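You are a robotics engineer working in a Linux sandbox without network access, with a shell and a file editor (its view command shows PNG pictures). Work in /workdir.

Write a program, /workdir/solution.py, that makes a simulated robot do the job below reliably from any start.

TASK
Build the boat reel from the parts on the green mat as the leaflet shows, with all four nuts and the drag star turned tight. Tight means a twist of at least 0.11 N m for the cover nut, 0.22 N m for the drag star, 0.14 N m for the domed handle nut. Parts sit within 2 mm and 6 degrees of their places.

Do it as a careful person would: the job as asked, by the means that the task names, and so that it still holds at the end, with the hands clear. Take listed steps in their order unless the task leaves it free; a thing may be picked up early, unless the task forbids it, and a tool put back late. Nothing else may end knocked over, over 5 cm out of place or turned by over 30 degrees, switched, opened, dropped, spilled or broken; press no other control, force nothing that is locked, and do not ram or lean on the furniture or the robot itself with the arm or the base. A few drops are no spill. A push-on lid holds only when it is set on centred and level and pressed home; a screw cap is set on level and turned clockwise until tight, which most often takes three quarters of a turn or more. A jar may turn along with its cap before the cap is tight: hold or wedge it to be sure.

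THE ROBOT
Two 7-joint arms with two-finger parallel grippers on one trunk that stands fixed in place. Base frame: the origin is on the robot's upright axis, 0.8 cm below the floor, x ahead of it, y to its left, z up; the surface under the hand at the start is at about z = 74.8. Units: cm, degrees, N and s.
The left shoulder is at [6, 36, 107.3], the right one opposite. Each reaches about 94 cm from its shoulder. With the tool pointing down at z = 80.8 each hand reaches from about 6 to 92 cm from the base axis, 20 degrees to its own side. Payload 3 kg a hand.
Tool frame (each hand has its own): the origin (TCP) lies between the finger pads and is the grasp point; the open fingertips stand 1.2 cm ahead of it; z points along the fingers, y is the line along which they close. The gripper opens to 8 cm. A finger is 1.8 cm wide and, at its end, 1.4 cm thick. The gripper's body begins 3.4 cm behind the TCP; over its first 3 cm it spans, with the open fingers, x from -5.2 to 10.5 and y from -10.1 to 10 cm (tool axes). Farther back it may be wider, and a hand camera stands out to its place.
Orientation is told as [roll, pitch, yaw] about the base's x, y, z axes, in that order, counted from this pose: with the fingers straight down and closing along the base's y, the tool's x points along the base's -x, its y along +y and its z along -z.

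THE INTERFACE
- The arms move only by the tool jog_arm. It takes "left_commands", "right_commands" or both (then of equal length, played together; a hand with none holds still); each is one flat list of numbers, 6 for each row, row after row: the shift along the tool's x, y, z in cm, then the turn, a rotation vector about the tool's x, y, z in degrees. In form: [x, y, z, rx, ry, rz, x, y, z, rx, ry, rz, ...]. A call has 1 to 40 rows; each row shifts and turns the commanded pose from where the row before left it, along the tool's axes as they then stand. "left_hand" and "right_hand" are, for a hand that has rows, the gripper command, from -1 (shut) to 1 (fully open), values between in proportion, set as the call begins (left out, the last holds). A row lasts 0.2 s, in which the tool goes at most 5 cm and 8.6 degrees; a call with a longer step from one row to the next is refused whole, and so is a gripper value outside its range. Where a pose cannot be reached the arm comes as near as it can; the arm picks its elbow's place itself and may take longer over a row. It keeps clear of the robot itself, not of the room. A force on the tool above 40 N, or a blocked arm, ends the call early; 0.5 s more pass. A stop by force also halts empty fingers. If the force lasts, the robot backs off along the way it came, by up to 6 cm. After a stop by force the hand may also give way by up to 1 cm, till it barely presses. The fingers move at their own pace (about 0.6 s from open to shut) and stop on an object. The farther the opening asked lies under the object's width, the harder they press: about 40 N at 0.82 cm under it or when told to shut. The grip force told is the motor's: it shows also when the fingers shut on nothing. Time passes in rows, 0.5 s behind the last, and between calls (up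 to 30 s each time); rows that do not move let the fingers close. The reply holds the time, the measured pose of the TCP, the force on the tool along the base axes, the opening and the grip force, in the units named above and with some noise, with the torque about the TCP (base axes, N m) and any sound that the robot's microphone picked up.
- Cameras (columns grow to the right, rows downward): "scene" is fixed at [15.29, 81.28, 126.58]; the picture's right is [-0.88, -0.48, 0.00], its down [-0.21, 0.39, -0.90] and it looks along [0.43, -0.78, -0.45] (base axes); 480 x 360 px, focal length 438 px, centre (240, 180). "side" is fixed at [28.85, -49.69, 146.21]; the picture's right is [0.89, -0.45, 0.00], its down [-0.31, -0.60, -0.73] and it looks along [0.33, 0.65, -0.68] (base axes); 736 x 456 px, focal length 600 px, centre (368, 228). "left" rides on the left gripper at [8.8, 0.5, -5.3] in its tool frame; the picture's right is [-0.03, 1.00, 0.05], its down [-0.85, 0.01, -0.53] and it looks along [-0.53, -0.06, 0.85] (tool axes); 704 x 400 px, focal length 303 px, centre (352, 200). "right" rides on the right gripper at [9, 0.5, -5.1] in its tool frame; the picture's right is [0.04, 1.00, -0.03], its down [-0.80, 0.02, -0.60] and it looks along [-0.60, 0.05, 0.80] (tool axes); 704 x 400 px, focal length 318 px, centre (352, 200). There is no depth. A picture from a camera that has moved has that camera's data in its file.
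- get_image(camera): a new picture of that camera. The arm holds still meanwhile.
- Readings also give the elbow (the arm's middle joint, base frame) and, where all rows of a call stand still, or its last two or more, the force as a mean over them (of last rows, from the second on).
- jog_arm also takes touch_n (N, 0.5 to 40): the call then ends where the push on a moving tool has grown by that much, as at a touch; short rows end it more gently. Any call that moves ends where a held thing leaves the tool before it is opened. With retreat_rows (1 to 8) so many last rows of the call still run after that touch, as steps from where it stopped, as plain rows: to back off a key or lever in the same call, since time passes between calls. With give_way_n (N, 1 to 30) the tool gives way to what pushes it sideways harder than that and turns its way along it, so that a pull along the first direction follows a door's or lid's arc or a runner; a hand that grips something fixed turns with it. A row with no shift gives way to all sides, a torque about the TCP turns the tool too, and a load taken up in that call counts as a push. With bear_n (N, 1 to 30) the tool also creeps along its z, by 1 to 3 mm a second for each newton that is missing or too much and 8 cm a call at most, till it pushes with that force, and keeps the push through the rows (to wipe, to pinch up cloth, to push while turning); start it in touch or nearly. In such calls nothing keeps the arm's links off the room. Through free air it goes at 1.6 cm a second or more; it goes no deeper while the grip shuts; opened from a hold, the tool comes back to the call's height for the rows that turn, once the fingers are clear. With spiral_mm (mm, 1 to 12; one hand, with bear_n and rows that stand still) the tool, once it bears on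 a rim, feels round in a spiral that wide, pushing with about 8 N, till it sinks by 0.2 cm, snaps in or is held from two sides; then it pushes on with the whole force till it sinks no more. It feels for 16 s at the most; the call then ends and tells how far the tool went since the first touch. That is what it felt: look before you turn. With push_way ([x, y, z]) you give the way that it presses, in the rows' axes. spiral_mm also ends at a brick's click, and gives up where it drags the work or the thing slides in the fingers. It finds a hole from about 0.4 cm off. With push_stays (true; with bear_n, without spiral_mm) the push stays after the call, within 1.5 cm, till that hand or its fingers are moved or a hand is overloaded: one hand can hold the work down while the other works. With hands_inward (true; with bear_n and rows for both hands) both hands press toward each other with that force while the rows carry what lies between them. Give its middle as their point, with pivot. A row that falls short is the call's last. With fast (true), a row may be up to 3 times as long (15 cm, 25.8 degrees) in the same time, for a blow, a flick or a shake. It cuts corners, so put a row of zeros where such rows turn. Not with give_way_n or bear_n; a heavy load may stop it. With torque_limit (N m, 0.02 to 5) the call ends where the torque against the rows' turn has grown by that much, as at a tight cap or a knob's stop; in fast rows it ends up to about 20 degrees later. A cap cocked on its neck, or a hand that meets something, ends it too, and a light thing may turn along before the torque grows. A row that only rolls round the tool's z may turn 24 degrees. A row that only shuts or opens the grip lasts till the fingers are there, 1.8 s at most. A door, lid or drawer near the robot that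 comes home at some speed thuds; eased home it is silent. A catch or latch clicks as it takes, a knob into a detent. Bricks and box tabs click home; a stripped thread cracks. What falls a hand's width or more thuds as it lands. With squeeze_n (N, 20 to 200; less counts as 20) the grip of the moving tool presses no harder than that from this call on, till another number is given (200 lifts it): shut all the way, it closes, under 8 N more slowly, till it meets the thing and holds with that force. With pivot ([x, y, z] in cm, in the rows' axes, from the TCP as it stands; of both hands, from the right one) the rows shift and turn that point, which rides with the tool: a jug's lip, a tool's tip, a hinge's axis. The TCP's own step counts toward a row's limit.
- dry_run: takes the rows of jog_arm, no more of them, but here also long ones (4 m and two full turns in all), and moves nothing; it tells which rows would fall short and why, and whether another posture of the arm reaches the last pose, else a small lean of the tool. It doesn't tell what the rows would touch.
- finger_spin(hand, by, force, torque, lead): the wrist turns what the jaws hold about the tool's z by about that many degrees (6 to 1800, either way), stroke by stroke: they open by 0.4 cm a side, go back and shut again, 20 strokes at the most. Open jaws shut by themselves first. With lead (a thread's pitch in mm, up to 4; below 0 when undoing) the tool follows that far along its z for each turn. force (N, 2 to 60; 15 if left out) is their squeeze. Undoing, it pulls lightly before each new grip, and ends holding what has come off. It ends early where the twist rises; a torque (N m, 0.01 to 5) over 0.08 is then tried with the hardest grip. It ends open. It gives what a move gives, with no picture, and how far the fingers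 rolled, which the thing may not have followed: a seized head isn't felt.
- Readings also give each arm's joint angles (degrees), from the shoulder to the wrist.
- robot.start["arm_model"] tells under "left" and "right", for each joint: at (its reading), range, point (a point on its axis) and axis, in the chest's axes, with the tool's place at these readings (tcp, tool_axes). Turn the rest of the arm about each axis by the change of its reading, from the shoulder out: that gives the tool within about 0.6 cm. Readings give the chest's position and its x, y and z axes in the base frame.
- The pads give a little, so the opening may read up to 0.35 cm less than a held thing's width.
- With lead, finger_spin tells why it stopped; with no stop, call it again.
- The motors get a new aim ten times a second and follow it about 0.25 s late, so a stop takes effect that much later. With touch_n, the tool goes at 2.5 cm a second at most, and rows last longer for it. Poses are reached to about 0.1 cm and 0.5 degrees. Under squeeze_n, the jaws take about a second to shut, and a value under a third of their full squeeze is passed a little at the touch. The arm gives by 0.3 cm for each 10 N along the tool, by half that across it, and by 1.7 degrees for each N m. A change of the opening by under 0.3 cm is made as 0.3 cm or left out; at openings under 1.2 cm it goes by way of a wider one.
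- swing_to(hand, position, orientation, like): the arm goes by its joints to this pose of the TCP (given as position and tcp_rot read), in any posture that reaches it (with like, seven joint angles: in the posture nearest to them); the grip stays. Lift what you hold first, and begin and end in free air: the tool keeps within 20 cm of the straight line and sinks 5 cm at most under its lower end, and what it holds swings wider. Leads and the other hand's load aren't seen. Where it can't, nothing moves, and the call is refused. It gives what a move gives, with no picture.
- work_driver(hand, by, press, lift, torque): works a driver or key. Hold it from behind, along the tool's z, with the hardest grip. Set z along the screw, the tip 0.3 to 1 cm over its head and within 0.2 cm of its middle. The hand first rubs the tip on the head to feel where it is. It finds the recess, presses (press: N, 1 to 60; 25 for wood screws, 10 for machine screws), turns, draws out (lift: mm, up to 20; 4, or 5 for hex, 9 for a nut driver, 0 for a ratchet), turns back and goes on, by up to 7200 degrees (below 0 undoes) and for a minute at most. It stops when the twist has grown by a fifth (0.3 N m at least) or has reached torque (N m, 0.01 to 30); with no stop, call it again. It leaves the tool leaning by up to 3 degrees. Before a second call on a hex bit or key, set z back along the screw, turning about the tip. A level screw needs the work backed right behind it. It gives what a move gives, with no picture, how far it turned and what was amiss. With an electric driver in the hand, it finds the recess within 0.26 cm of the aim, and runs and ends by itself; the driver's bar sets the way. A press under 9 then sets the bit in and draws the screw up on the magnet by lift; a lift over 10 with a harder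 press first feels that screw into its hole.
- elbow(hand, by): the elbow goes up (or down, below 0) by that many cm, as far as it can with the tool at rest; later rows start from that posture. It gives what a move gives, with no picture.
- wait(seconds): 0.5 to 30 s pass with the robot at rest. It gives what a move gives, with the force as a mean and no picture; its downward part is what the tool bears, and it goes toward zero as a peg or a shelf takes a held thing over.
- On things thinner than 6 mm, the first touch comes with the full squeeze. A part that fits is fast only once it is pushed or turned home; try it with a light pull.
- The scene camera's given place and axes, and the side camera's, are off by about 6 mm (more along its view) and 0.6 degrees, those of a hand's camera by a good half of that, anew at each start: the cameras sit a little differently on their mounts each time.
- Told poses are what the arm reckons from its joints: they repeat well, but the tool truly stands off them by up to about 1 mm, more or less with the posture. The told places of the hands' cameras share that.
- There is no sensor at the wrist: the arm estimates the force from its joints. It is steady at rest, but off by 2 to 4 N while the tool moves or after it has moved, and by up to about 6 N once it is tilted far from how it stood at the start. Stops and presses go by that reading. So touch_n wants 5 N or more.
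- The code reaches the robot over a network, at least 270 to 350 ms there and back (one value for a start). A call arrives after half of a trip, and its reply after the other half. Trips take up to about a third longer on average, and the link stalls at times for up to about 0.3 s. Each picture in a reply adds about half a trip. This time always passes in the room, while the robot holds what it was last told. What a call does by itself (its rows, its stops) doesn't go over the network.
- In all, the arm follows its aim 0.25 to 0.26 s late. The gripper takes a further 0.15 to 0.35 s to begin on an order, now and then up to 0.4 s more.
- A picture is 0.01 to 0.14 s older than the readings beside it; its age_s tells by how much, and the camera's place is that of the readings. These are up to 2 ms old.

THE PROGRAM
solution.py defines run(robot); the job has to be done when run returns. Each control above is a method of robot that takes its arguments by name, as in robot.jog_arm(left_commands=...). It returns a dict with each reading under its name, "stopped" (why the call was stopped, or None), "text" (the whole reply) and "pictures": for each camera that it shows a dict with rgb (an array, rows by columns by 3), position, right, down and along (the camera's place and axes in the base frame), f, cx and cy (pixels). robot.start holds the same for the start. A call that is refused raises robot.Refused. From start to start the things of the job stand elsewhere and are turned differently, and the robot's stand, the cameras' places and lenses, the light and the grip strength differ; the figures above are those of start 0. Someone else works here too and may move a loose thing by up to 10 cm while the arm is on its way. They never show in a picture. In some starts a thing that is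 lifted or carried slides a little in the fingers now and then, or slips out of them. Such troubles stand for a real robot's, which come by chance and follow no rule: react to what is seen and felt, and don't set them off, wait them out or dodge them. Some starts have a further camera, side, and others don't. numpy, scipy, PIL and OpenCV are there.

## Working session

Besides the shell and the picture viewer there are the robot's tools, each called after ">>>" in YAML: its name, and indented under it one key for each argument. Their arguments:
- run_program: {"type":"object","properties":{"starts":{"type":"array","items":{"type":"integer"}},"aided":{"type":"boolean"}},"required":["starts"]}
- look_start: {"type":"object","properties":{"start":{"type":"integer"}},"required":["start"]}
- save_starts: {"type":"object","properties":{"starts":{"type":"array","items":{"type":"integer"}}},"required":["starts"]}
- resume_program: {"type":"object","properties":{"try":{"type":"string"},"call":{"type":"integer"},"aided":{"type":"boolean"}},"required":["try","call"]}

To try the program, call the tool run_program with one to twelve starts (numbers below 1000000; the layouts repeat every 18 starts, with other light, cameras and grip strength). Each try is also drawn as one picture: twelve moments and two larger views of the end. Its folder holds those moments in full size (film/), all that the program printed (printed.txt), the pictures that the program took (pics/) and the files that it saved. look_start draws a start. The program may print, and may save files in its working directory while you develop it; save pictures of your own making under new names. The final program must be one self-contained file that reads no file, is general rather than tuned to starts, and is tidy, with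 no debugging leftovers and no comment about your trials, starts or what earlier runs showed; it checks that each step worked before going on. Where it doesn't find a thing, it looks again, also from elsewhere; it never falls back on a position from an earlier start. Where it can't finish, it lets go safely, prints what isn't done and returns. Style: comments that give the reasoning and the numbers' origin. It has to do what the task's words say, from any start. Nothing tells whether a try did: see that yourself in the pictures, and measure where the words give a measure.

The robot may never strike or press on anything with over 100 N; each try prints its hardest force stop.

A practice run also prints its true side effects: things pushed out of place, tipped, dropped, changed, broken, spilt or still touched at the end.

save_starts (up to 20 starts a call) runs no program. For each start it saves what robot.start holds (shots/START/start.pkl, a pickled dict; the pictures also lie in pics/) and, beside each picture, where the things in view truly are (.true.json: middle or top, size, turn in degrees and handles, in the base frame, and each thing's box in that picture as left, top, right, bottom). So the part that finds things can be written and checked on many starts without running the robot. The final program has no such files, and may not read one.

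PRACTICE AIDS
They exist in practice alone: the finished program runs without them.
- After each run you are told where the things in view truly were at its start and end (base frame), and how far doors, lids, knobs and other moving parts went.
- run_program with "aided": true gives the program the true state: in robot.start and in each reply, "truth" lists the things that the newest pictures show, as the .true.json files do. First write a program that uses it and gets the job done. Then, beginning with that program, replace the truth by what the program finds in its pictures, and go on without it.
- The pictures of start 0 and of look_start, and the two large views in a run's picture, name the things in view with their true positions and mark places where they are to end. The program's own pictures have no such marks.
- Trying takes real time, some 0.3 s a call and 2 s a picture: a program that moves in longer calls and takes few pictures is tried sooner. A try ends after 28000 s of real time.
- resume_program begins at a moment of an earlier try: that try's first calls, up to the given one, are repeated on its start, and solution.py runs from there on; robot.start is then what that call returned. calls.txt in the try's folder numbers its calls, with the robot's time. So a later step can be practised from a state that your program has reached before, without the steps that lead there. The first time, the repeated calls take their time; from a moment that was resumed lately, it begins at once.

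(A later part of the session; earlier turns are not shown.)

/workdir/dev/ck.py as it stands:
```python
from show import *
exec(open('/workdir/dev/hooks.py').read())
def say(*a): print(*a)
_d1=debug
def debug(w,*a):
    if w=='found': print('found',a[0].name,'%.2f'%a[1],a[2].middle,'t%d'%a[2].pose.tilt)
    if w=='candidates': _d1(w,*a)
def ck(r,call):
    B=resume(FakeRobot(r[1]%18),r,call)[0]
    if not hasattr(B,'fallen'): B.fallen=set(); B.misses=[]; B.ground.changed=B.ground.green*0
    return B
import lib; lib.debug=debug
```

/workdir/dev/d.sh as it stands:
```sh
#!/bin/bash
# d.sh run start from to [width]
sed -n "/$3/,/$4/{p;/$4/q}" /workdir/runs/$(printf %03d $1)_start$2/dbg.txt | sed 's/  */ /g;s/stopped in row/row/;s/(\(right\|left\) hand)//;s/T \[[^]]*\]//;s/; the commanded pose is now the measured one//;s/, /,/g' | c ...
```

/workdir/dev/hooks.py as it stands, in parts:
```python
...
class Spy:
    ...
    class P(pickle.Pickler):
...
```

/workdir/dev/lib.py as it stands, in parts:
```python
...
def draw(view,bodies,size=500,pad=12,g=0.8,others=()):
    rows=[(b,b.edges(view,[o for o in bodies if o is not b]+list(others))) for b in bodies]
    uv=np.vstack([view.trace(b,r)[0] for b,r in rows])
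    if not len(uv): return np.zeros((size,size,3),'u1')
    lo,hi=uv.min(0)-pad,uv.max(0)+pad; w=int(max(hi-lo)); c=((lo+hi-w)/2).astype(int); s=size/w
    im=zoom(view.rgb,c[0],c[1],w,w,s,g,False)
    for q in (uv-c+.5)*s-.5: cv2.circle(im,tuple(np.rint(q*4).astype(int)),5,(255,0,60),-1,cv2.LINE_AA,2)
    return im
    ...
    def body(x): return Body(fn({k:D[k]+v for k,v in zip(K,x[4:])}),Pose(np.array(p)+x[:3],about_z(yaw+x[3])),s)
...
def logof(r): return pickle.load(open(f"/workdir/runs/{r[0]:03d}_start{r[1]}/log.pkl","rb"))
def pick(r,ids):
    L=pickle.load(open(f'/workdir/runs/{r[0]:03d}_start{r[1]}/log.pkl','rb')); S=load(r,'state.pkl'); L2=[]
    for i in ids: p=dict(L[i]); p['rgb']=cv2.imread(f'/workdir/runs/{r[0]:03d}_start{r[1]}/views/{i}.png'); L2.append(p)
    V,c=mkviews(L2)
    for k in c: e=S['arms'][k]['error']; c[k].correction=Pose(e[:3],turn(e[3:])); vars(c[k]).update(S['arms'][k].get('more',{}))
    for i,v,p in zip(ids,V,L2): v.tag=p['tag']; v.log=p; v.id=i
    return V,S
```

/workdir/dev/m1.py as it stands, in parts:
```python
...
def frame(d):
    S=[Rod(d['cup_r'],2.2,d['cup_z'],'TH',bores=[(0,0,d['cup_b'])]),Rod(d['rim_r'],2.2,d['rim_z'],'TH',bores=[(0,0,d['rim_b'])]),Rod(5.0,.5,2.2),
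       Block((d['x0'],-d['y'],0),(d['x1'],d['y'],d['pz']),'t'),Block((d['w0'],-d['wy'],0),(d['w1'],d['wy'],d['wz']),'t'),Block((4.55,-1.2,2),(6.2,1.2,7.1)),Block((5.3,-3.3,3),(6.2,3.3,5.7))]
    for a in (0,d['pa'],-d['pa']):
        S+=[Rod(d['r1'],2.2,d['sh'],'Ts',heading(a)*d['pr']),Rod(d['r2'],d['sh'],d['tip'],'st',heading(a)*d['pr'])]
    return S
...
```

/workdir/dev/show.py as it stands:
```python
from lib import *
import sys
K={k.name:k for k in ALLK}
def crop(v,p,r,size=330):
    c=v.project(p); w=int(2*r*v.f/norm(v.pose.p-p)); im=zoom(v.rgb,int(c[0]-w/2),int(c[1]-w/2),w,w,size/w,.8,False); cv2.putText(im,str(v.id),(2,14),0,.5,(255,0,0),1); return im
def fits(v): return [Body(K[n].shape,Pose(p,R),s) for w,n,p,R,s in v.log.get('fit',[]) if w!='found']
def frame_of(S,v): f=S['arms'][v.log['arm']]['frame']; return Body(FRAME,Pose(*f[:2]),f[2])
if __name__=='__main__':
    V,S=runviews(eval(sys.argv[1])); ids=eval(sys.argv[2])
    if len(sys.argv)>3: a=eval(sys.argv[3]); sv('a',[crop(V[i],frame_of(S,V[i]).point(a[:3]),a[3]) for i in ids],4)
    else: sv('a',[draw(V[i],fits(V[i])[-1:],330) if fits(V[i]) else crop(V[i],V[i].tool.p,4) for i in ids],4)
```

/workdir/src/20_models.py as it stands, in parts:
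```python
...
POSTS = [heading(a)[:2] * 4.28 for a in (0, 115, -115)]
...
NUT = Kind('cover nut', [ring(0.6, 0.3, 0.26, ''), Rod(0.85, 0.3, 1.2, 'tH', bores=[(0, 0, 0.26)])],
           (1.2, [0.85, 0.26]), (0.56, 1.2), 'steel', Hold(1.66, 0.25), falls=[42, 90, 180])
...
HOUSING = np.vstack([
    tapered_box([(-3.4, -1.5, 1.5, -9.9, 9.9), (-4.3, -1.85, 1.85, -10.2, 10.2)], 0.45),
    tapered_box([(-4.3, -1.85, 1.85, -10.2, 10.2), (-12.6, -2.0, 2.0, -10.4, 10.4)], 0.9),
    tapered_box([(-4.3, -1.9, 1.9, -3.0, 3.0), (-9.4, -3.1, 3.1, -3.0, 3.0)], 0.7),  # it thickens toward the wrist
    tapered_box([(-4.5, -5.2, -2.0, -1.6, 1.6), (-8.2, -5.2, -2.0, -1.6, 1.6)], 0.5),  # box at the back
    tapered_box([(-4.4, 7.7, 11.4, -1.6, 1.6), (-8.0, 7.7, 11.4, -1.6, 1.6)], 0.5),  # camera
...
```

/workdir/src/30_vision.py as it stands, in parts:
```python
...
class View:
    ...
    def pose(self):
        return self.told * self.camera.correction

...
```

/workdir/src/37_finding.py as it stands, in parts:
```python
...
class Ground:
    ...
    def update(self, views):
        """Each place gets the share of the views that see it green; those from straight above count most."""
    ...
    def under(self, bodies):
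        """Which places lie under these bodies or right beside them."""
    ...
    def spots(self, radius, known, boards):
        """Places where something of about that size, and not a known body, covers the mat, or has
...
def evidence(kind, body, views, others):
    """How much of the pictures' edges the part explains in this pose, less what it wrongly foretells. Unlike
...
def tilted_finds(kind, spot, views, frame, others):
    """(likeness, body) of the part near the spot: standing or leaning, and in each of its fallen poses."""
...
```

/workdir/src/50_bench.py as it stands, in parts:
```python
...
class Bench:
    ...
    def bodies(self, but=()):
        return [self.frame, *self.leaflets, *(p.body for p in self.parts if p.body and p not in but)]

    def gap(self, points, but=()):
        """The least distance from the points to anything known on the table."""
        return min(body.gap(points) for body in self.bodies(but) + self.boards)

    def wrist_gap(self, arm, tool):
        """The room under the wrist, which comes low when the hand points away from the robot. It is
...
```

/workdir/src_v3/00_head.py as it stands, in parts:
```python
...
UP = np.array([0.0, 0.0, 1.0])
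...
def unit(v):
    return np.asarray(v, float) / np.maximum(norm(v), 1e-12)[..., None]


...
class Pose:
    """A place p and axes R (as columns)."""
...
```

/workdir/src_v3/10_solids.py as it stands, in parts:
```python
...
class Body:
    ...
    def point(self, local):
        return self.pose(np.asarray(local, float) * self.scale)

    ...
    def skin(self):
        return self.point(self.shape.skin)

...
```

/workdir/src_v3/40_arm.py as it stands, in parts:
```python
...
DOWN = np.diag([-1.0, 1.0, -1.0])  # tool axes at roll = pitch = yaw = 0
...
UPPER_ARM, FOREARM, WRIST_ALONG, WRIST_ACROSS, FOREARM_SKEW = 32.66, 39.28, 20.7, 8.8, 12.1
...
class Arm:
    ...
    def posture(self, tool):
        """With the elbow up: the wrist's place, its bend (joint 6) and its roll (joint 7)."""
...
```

```bash
cd /workdir/dev; ./d.sh 30 47 "lies spacer sleeve .103" "found" 170; ./d.sh 30 71 "lies handle nut .100" "found" 170 | head -24; cat > t1.py <<'E'
from show import *
V,S=pick((30,47),[108,109,110,119,120,121]); W,_=pick((30,71),[105,106,107,127,128,129]); sv('a',[draw(v,fits(v)[-1:],260,40) for v in V+W],6)
E
python3 t1.py
```

```text
 lies spacer sleeve [103,104,105] 5 0.28 t0 lo0.2; 86 0.68 t89 lo0.0; err [0.01 0.02 0.24] t90
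MOVE spacer sleeve ('right','cost 5.6 tilt -20 rake 0.0 yaw 82 stroke 0')
 [326] r [52.07,3.56,85.34] [0.0,-20.0,-159.8] F [-0.5,-1.0,0.1]  w 3.35 0.1 hardest press of base,trunk or arm so far: 43 N
 [328] r {'right_hand': -0.33} [52.05,3.57,85.35] [0.0,-20.0,-159.8] F [-1.3,-0.6,-0.2]  w 2.65 0.1 hardest press of base,trunk or arm so far: 43 N
 sighted 106 spacer sleeve 0.79 [52.76 3.73 75.34] t90 err [-0.07 -0.04 0.24] t90
 [330] r {'touch_n': 6} [51.87,3.36,78.66] [0.0,-20.0,-159.8] F [-1.5,0.4,0.7]  w 2.65 0.1 hardest press of base,trunk or arm so far: 43 N
 sighted 107 spacer sleeve 0.67 [52.72 3.73 75.3 ] t90 err [-0.11 -0.04 0.2 ] t90
 [332] r {'touch_n': 6} [51.9,3.39,76.11] [0.0,-20.0,-159.8] F [-1.8,0.7,1.7]  w 2.65 0.0 hardest press of base,trunk or arm so far: 43 N
 sighted 108 spacer sleeve 0.53 [52.77 3.74 75.35] t90 err [-0.07 -0.03 0.25] t90
 [334] r {'right_hand': -1.0} [51.9,3.4,76.13] [0.0,-20.0,-159.8] F [-1.7,0.6,1.7]  w 1.26 27.8 hardest press of base,trunk or arm so far: 43 N
 gripped 109 spacer sleeve 0.56 w -0.13 load [-0.09 0. -0.04] err [-0.25 0.02 -0.17] t90
 [336] r [51.89,3.38,78.65] [0.0,-20.0,-159.9] F [-0.6,-1.0,-1.9]  w 1.26 28.2 hardest press of base,trunk or arm so far: 43 N
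 [337] r [57.82,0.35,83.27] [0.2,54.0,96.9] F [-1.0,2.8,2.5]  w 1.26 27.9 hardest press of base,trunk or arm so far: 43 N
 held 110 spacer sleeve 0.75 err [-0.11 -0.05 0.11] t16
 [339] r {'touch_n': 6} [57.79,0.37,78.04] [0.2,54.0,96.9] F [0.1,3.0,3.5]  w 1.26 27.7 hardest press of base,trunk or arm so far: 43 N
 [340] r {'touch_n': 6} [57.76,0.34,76.75] [-0.3,54.5,96.5] F [0.0,1.9,2.2]  w 1.26 28.6 hardest press of base,trunk or arm so far: 43 N
 [341] r {'right_hand': -0.08} [57.76,0.34,76.64] [-0.3,54.4,96.5] F [0.3,1.3,3.0]  w 3.65 0.1 hardest press of base,trunk or arm so far: 43 N
 [342] r [57.79,0.3,80.7] [-0.3,54.4,96.6] F [0.4,2.9,1.5]  w 3.65 0.1 hardest press of base,trunk or arm so far: 43 N
 [343] r [54.94,2.08,88.14] [0.3,32.3,38.3] F [-2.5,-1.2,-1.1]  w 3.65 0.0 hardest press of base,trunk or arm so far: 43 N
 [345] r [59.57,-2.26,88.12] [0.0,31.9,117.9] F [-1.5,2.4,0.3]  w 3.65 0.0 hardest press of base,trunk or arm so far: 43 N
 [347] r [40.44,-60.07,108.79] [0.1,0.2,-35.1] F [-2.8,1.0,-0.9]  w 3.65 0.1 hardest press of base,trunk or arm so far: 43 N
 [349] l [66.51,6.56,88.44] [0.0,32.2,15.9] F [1.4,-1.0,2.0]  w 4.12 0.1 hardest press of base,trunk or arm so far: 43 N
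 cand spacer sleeve 0.70 [57.6 2. ] t89 lo0.1; 0.65 [62.2 12.5] t0 lo0.3; 0.55 [48.5 17.6] t0 lo-0.6; 0.49 [47.6 13.6] t89 lo0.6; 0.44 [47.5 13.8] t0 lo0.1;
 found 113 spacer sleeve 0.70 [57.44 2.74 75.51] t90 err [ 0.08 -0.02 0.41] t90
 lies handle nut [100,101,102] 32 0.47 t0 lo0.4; 40 0.45 t89 lo0.1; 22 0.40 t180 lo-0.1; err [ 0.03 -0.04 0.44] t90
MOVE handle nut ('right','cost 6.7 tilt -20 rake 0.0 yaw -19 stroke 0')
 [286] l [40.27,60.03,107.63] [0.2,-0.6,35.1] F [-1.2,-2.7,-1.5]  w 3.74 0.0 
 [288] r [49.11,7.51,84.12] [0.0,-19.9,-133.1] F [1.1,1.2,1.9]  w 3.74 0.1 
 [289] r {'right_hand': -0.2} [49.1,7.51,84.12] [0.0,-19.9,-133.1] F [1.1,1.2,1.8]  w 3.17 0.1 
 sighted 103 handle nut 0.71 [48.76 7.15 74.69] t90 err [0.14 0.07 0.44] t90
 [291] r {'touch_n': 6} [49.29,7.71,77.62] [0.0,-19.9,-132.6] F [1.4,0.6,0.9]  w 3.17 0.1 
 sighted 104 handle nut 0.59 [48.7 7.1 74.59] t90 err [0.08 0.02 0.34] t90
 [293] r {'touch_n': 6} [49.19,7.65,75.02] [0.0,-19.9,-132.6] F [1.4,1.0,2.2]  w 3.17 0.1 
 sighted 105 handle nut 0.48 [48.68 7.06 74.55] t90 err [ 0.06 -0.01 0.3 ] t90
 [295] r {'right_hand': -1.0} [49.19,7.66,75.03] [0.5,-20.1,-132.7] F [2.0,-0.1,2.0]  w 1.8 27.3 
 gripped 106 handle nut 0.53 w -0.09 load [ 0.13 -0.02 0.02] err [ 0.1 0.02 -0.36] t90
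 [297] r [49.21,7.71,77.55] [0.5,-20.0,-132.7] F [2.4,1.1,-1.2]  w 1.8 27.1 
 [298] r [48.81,-17.03,81.86] [0.3,53.6,-19.3] F [0.4,0.6,1.5]  w 1.8 27.1 
 [299] r [48.76,-17.0,81.85] [0.3,53.6,-19.3] F [0.1,0.8,1.6]  w 1.8 27.2 
 held 107 handle nut 0.71 err [ 0.27 -0.02 -0.21] t16
 [301] r {'touch_n': 6} [48.8,-16.98,76.82] [0.3,53.7,-19.8] F [0.3,0.6,1.3]  w 1.8 27.2 
 [302] r {'touch_n': 6} [48.82,-16.96,75.62] [-0.3,53.9,-19.8] F [0.7,-1.0,1.3]  w 1.8 26.7 
 [303] r {'right_hand': 0.05} [48.8,-16.98,75.58] [0.1,54.2,-19.5] F [1.2,0.0,-0.3]  w 4.21 0.0 
 [304] r [48.78,-17.01,79.6] [0.0,54.1,-19.5] F [2.5,-0.3,-1.3]  w 4.21 0.1 
 [305] r [56.17,-8.15,88.4] [-0.4,31.9,28.5] F [2.0,1.0,-0.1]  w 4.21 0.0 
 [307] r [46.83,-13.6,89.34] [0.1,21.8,28.4] F [2.3,1.7,0.0]  w 4.21 0.1 
 [309] r [56.6,-21.3,88.48] [-0.1,31.9,16.0] F [0.8,-0.5,0.4]  w 4.21 0.1 
 cand handle nut 0.48 [ 50.1 -17. ] t89 lo0.1; 0.48 [ 50.1 -17. ] t89 lo0.1; 0.48 [ 50.1 -17. ] t89 lo0.1; 0.47 [ 49.8 -16.9] t4 lo0.1; 0.45 [ 49.8 -17. ] t0 lo0.4;
```

View /workdir/v/a.png

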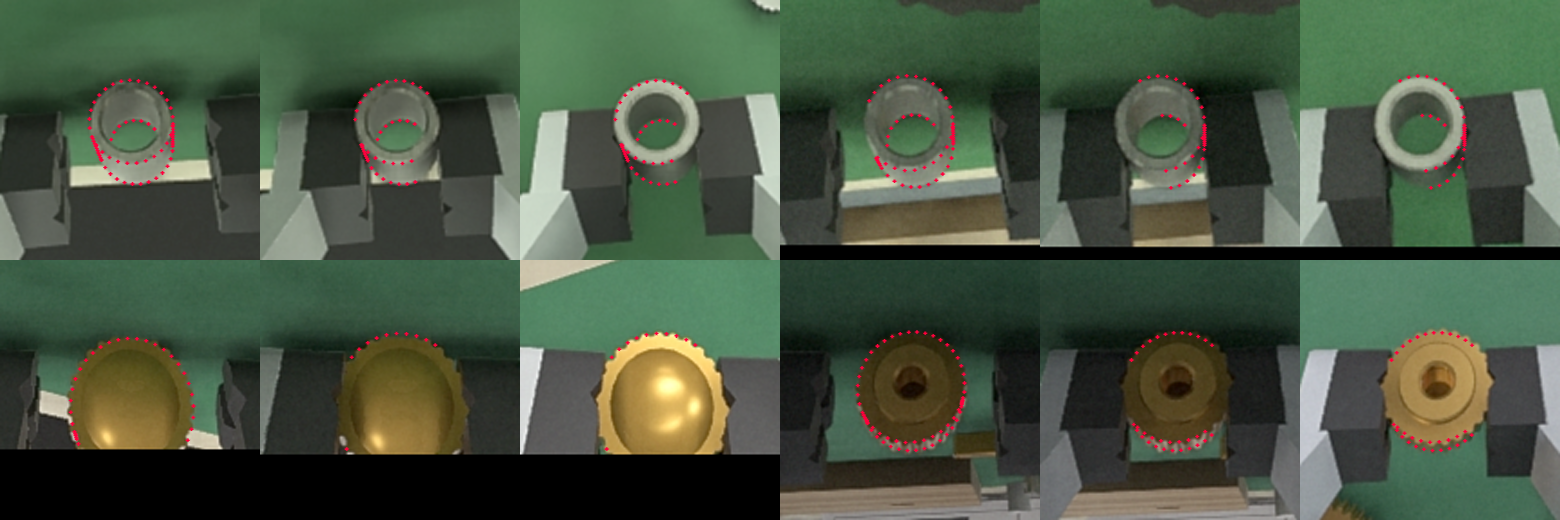

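```bash
cd /workdir/runs; for d in 02[5-9]_* 030_*; do n=$(grep -n -m1 "hardest press" $d/dbg.txt 2>/dev/null| cut -d: -f1); if [ -n "$n" ]; then echo "== $d $n $(grep -o 'so far: [0-9]* N' $d/dbg.txt | uniq | tr '\n' ' ')"; sed -n "$((n-3)),$((n+1))p" $d/dbg.txt | sed 's/  */ /g;s/T \[[^]]*\]//' | cut -c1-260; fi; done
```

```text
== 030_start16 582 so far: 42 N so far: 46 N 
 [570] r [46.54, -16.87, 78.78] [-0.1, -19.9, -154.6] F [0.2, -0.7, 0.3]  w 1.36 36.0 
 [571] r [46.27, -0.27, 83.08] [0.2, 54.3, -8.0] F [1.0, -0.6, 1.7]  w 1.36 36.1 
 held 196 pinion 0.44 err [ 0.01 -0.01 0.1 ] t164
 [573] r {'touch_n': 6} [46.1, -0.71, 79.6] [-0.1, 53.9, -8.1] F [2.5, 0.7, 0.1]  w 1.36 36.2 the right wrist leant on something, up to 43 N | hardest press of base, trunk or arm so far: 42 N | stopped in row 5 (right hand): the arm was blocked (hand on someth
 [574] r {'touch_n': 6} [45.7, -1.17, 78.98] [-0.1, 53.9, -8.1] F [1.6, 0.6, 0.0]  w 1.36 35.9 the right wrist leant on something, up to 47 N | hardest press of base, trunk or arm so far: 46 N | stopped in row 14 (right hand): the arm was blocked (hand on some
== 030_start18 628 so far: 44 N 
 [594] l [48.98, 1.43, 82.9] [-0.3, 54.1, 43.0] F [-1.8, 3.2, -2.0]  w 1.44 39.9 
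 held 245 pinion 0.40 err [ 0.46 0.03 -0.45] t16
 [596] l {'touch_n': 6} [48.97, 1.44, 78.64] [0.0, 53.7, 43.3] F [-1.9, 1.4, -0.5]  w 1.44 39.8 the left wrist leant on something, up to 10 N | stopped in row 6 (left hand): the arm was blocked (hand on something outside); the commanded pose is now the measure
 [597] l {'touch_n': 6} [49.02, 1.41, 78.59] [-0.5, 53.5, 42.9] F [-2.0, 1.9, -0.5]  w 1.44 40.1 the left wrist leant on something, up to 45 N | hardest press of base, trunk or arm so far: 44 N | stopped in row 5 (left hand): the arm was blocked (hand on somet
 [598] l {'left_hand': -0.03} [49.03, 1.38, 78.58] [-0.6, 53.5, 42.8] F [-2.2, 2.0, -0.3]  w 3.83 0.0 the left wrist leant on something, up to 28 N | hardest press of base, trunk or arm so far: 44 N
== 030_start47 268 so far: 42 N so far: 43 N 
 [272] l [56.24, -3.51, 78.68] [-0.4, -20.1, -139.7] F [-0.2, 0.1, 0.9]  w 1.72 28.6 
 [273] l [51.89, 11.47, 82.92] [0.2, 54.2, 48.1] F [1.0, 0.4, 3.0]  w 1.72 28.3 
 held 89 handle nut 0.57 err [ 0.45 -0.03 -0.34] t106
 [275] l {'touch_n': 6} [51.01, 11.43, 79.48] [-0.5, 54.1, 46.9] F [0.8, 0.0, 3.8]  w 1.72 28.2 the left wrist leant on something, up to 43 N | hardest press of base, trunk or arm so far: 42 N | stopped in row 5 (left hand): the arm was blocked (hand on someth
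 [276] l {'touch_n': 6} [50.57, 11.49, 78.95] [-0.5, 54.1, 46.9] F [0.9, -0.2, 3.9]  w 1.72 28.0 the left wrist leant on something, up to 43 N | hardest press of base, trunk or arm so far: 43 N | stopped in row 13 (left hand): the arm was blocked (hand on some
```

```bash
cd /workdir/dev; ls ../runs/030_start16/ck ../runs/030_start18/ck ../runs/030_start47/ck | tr '\n' ' '; cat > t1.py <<'E'
from ck import *
for r,c,ai,p,rpy in [((30,16),251,1,[46.1,-0.71,79.6],[-0.1,53.9,-8.1]),((30,18),545,0,[48.97,1.44,78.64],[0,53.7,43.3]),((30,47),246,0,[51.01,11.43,79.48],[-.5,54.1,46.9])]:
    B=ck(r,c); a=B.arms[ai]; t=Pose(p,Rotation.from_euler('xyz',rpy,degrees=True).as_matrix()@DOWN)
    w,b,ro=a.posture(t); print(r,'wrist-frame',w-B.frame.pose.p,'bend',round(b),'roll',round(ro),'wgap %.1f'%B.wrist_gap(a,t),'hgap %.1f'%B.gap(t(HOUSING)))
    z=t.R[:,2]; out=unit(t.p-WRIST_ALONG*z-w); A=np.array([out,np.cross(z,out),z]).T
    for post in POSTS: print('   post in wrist axes (out, j6, along)',(B.frame.point([*post,11.5])-w)@A)
    print('   shoulder dir',unit(a.shoulder-w)@A,[ (pp.kind.name,((pp.body.skin[pp.body.skin[:,2].argmax()]-w)@A).round(1)) for pp in B.parts if pp.body and pp.kind.height>5])
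E
python3 t1.py
```

```text
../runs/030_start16/ck: 157 251 82  ../runs/030_start18/ck: 117 168 219 289 339 393 442 514 545 67 720  ../runs/030_start47/ck: 101 246 309 530 68 748 815 (30, 16) wrist-frame [-7.91 -8.67 23.28] bend 87 roll 23 wgap 9.4 hgap 0.9
   post in wrist axes (out, j6, along) [18.78 -2.32 -1.3 ]
   post in wrist axes (out, j6, along) [17.24 -7.14  3.27]
   post in wrist axes (out, j6, along) [14.23 -0.46  3.42]
   shoulder dir [-0.77  0.33  0.54] [('spool', array([11.6, 14.9,  5.5])), ('bridge', array([ 20.5, -24.8,  15.3]))]
(30, 18) wrist-frame [-8.83 -1.02 22.09] bend 69 roll 31 wgap 6.2 hgap 0.3
   post in wrist axes (out, j6, along) [16.68 -1.1  -2.4 ]
   post in wrist axes (out, j6, along) [11.76 -5.8   0.06]
   post in wrist axes (out, j6, along) [13.    1.1   3.43]
   shoulder dir [-0.78 -0.6   0.18] [('spool', array([ 18.8, -17.9,  -9.2])), ('bridge', array([  2.1, -25.5,   4.6]))]
(30, 47) wrist-frame [-8.63 -1.21 23.22] bend 71 roll 27 wgap 8.3 hgap -0.1
   post in wrist axes (out, j6, along) [17.77 -0.46 -0.85]
   post in wrist axes (out, j6, along) [13.5  -5.19  1.39]
   post in wrist axes (out, j6, along) [14.2   1.27  4.62]
   shoulder dir [-0.77 -0.58  0.27] [('spool', array([25. , 10.7,  4. ])), ('bridge', array([  7.4, -24.3,   3.3]))]
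```

View /workdir/runs/030_start16/film.png

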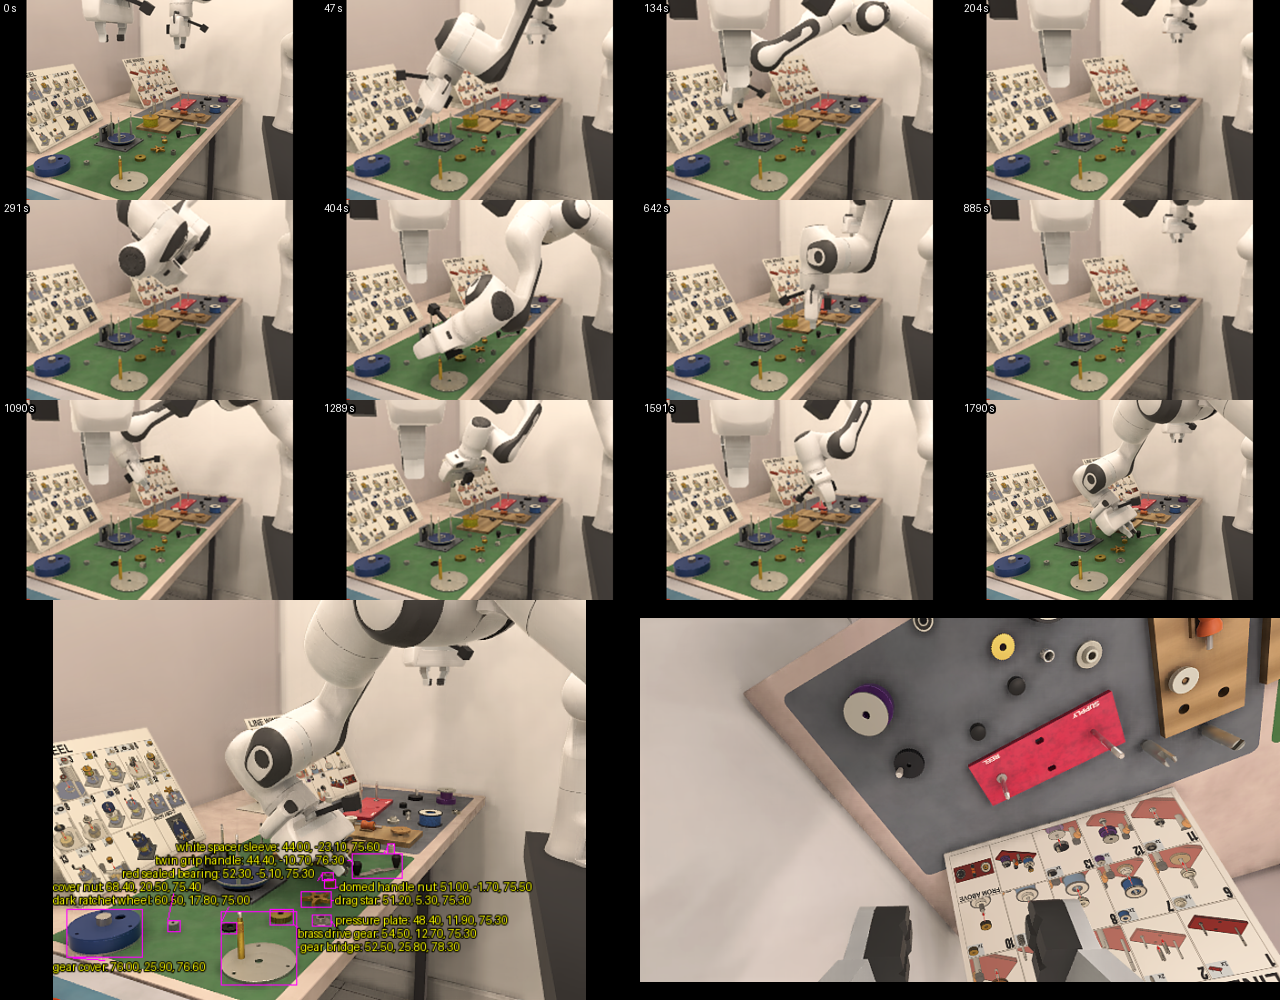

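```bash
cd /workdir/dev; grep -c blocked ../runs/02[4-7]_*/dbg.txt | grep -v ":0"; ./d.sh 30 14 "DROPPED cover nut" "FAILED" 190 | grep -v "^ \[\|found [^c]\|placed" | head -40; ./d.sh 30 55 "DROPPED cover nut" "FAILED" 190 | grep "cand cover\|found cover\|lies"
```

```text
../runs/026_start44/dbg.txt:2
DROPPED cover nut [51.4 25.8 0.8] t48
CHECKPOINT 11 187 972s cpu 145s 295MB
 cand cover nut 0.87 [50.9 -1. ] t0 lo-0.0; 0.77 [51.4 25.8] t42 lo0.0; 0.62 [67.3 11.6] t180 lo0.2; 0.59 [44. 0.5] t89 lo0.1; 0.59 [43.7 0.8] t180 lo0.5;
 lies cover nut [60,61,62] 28 0.42 t0 lo-0.0; 109 0.75 t42 lo0.0; -2 0.26 t89 lo0.4; 15 0.34 t180 lo-0.1; err [-0.04 0.03 0.46] t48
MOVE cover nut ('right','cost 6.4 tilt -20 rake 0.0 yaw 313 stroke 0')
 sighted 63 cover nut 0.86 [51.58 25.95 74.94] t42 err [-0.04 -0.17 0.46] t48
 sighted 64 cover nut 0.59 [51.62 26.02 74.83] t42 err [ 0. -0.1 0.35] t48
 sighted 65 cover nut 0.62 [51.59 26.03 74.85] t42 err [-0.02 -0.1 0.37] t48
 gripped 66 cover nut 0.70 w -0.13 load [ 0.04 -0.01 0.01] err [-0.01 -0.11 -0.39] t48
 held 67 cover nut 0.49 err [ 0.13 0.05 -0.24] t26
 cand cover nut 0.88 [50.9 -1.1] t0 lo-0.1; 0.74 [43.8 1.7] t180 lo1.3; 0.71 [43.8 1.7] t42 lo1.1; 0.66 [51. -1.3] t42 lo-0.2; 0.62 [43.8 1.7] t0 lo0.9;
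 cand cover nut 0.88 [45.1 -3.7] t2 lo-0.1; 0.88 [50.9 -1.1] t2 lo-0.2; 0.87 [45.1 -3.8] t0 lo-0.1; 0.87 [45.1 -3.8] t0 lo-0.1; 0.86 [50.9 -1.1] t0 lo-0.1;
 cand pressure plate 0.80 [39. 13.1] t0 lo-0.0; 0.80 [39. 13.1] t0 lo-0.0; 0.74 [39. 13.1] t177 lo-0.7; 0.33 [51. -1.2] t170 lo-0.4; 0.25 [45.7 -3.8] t166 lo-0.2;
 cand spool 0.81 [ 56.6 -15.5] t0 lo-0.0; 0.81 [ 56.6 -15.5] t0 lo-0.0; 0.81 [ 56.6 -15.5] t0 lo-0.0; 0.41 [ 56.3 -15.9] t141 lo-0.2; 0.40 [ 56.3 -15.9] t141 lo-0.2;
 cand cover nut 0.87 [45.1 -3.7] t0 lo-0.0; 0.56 [43.8 1.9] t42 lo1.3; 0.54 [43.8 2.2] t180 lo1.6; 0.54 [43.8 1.8] t0 lo1.0; 0.54 [50.8 -0.7] t42 lo0.8;
 cand cover nut 0.44 [66.7 24.2] t42 lo-0.0; 0.35 [ 73.6 -13. ] t42 lo3.1; 0.29 [44.1 1.6] t89 lo0.5; 0.23 [ 73.7 -12.9] t89 lo3.2; 0.21 [43.5 2.2] t42 lo0.4;
 cand cover nut 0.45 [44.3 1.9] t89 lo0.8; 0.38 [43.6 2.3] t42 lo0.4; 0.34 [44. 2.] t180 lo0.7; 0.32 [45.4 18.3] t89 lo-0.1; 0.27 [66.9 23.3] t180 lo0.0;
FAILED it was not found
 cand cover nut 0.79 [ 65.1 -13.2] t0 lo-0.0; 0.63 [ 65.6 -13.3] t41 lo-0.5; 0.47 [ 65. -13.2] t180 lo0.4; 0.39 [ 64.2 -12.9] t2 lo1.1; 0.33 [63.9 11.1] t0 lo1.7;
 cand cover nut 0.88 [ 65.1 -13.2] t1 lo0.0; 0.88 [ 65.1 -13.2] t0 lo0.1; 0.88 [ 65.1 -13.2] t0 lo0.1; 0.87 [66.8 -5.1] t1 lo0.1; 0.87 [66.8 -5.1] t0 lo0.0;
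 cand cover nut 0.77 [ 65.1 -13.2] t0 lo-0.0; 0.76 [52.4 7.9] t0 lo0.6; 0.71 [ 65.5 -13.2] t42 lo-0.3; 0.67 [52.4 8. ] t42 lo0.9; 0.44 [ 64.8 -21. ] t180 lo-0.5;
 cand cover nut 0.85 [ 65.1 -13.1] t0 lo0.2; 0.85 [ 65.1 -13.1] t0 lo0.2; 0.85 [66.8 -5.1] t0 lo0.1; 0.70 [ 65.1 -13.7] t42 lo-0.5; 0.62 [67. -5.2] t41 lo-0.1;
 cand cover nut 0.74 [ 65.1 -13.2] t0 lo-0.1; 0.71 [ 65.4 -13.5] t41 lo-0.4; 0.67 [52.3 7.9] t0 lo0.6; 0.66 [52.6 8.3] t42 lo0.7; 0.46 [ 64.9 -21. ] t180 lo-0.5;
```

```bash
cd /workdir/dev; ls ../runs/030_start14/ck ../runs/030_start55/ck| tr '\n' ' '; cat > t1.py <<'E'
from ck import *
out=[]
for r,c,ids,p in [((30,14),187,[68,69,70],(44.8,19.5)),((30,55),659,None,(50.2,-10.7))]:
    B=ck(r,c); L=logof(r)
    ids=ids or [i for i,l in enumerate(L) if l['call']>c][:3]
    V,S=pick(r,ids); B.ground.update(V); g=B.ground; P=np.array([*p,B.level])
    print(g.spots(NUT.radius,B.bodies(),B.boards)[:8,:2].round(1).tolist())
    F=tilted_finds(NUT,P,V,B.frame,B.bodies()); print(['%.2f e%d t%d'%(s,evidence(NUT,b,V,B.bodies()),b.pose.tilt) for s,b in F])
    out+=[crop(v,P+.8*UP,2,220) for v in V]+[draw(V[0],[F[2][1]],220)]
    i,j=((P[:2]-g.corner)/g.CELL).astype(int); out.append(cv2.cvtColor(cv2.resize((g.green[j-20:j+20,i-20:i+20]*255).astype('u1'),(220,220),interpolation=0),cv2.COLOR_GRAY2RGB))
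    m=((1-g.green)*np.maximum((g.off_mat<0)&~g.under(B.boards),g.changed)*~g.under(B.bodies()))[60:380,60:380]; out.append(cv2.cvtColor(cv2.resize((m*255).astype('u1'),(220,220),interpolation=cv2.INTER_AREA),cv2.COLOR_GRAY2RGB))
sv('a',out,6)
E
python3 t1.py
```

```text
../runs/030_start14/ck: 141 187 272 323 374 443 587 68  ../runs/030_start55/ck: 133 163 215 265 316 402 477 531 584 659 68 714 [[44.8, 19.5], [44.6, -22.8], [43.3, 0.2], [40.8, -14.8], [60.1, -2.0], [39.6, 13.0], [64.3, 15.0], [68.3, 24.2]]
['0.30 e22 t0', '0.36 e22 t42', '0.32 e36 t89', '0.29 e18 t180']
[[71.3, 27.5], [44.5, 30.5], [75.0, 0.5], [72.0, -13.5], [72.3, 17.2], [69.5, -9.3], [76.3, 22.5], [54.8, 8.0]]
['0.17 e-12 t0', '0.21 e-14 t42', '0.28 e27 t89', '0.21 e-10 t180']
```

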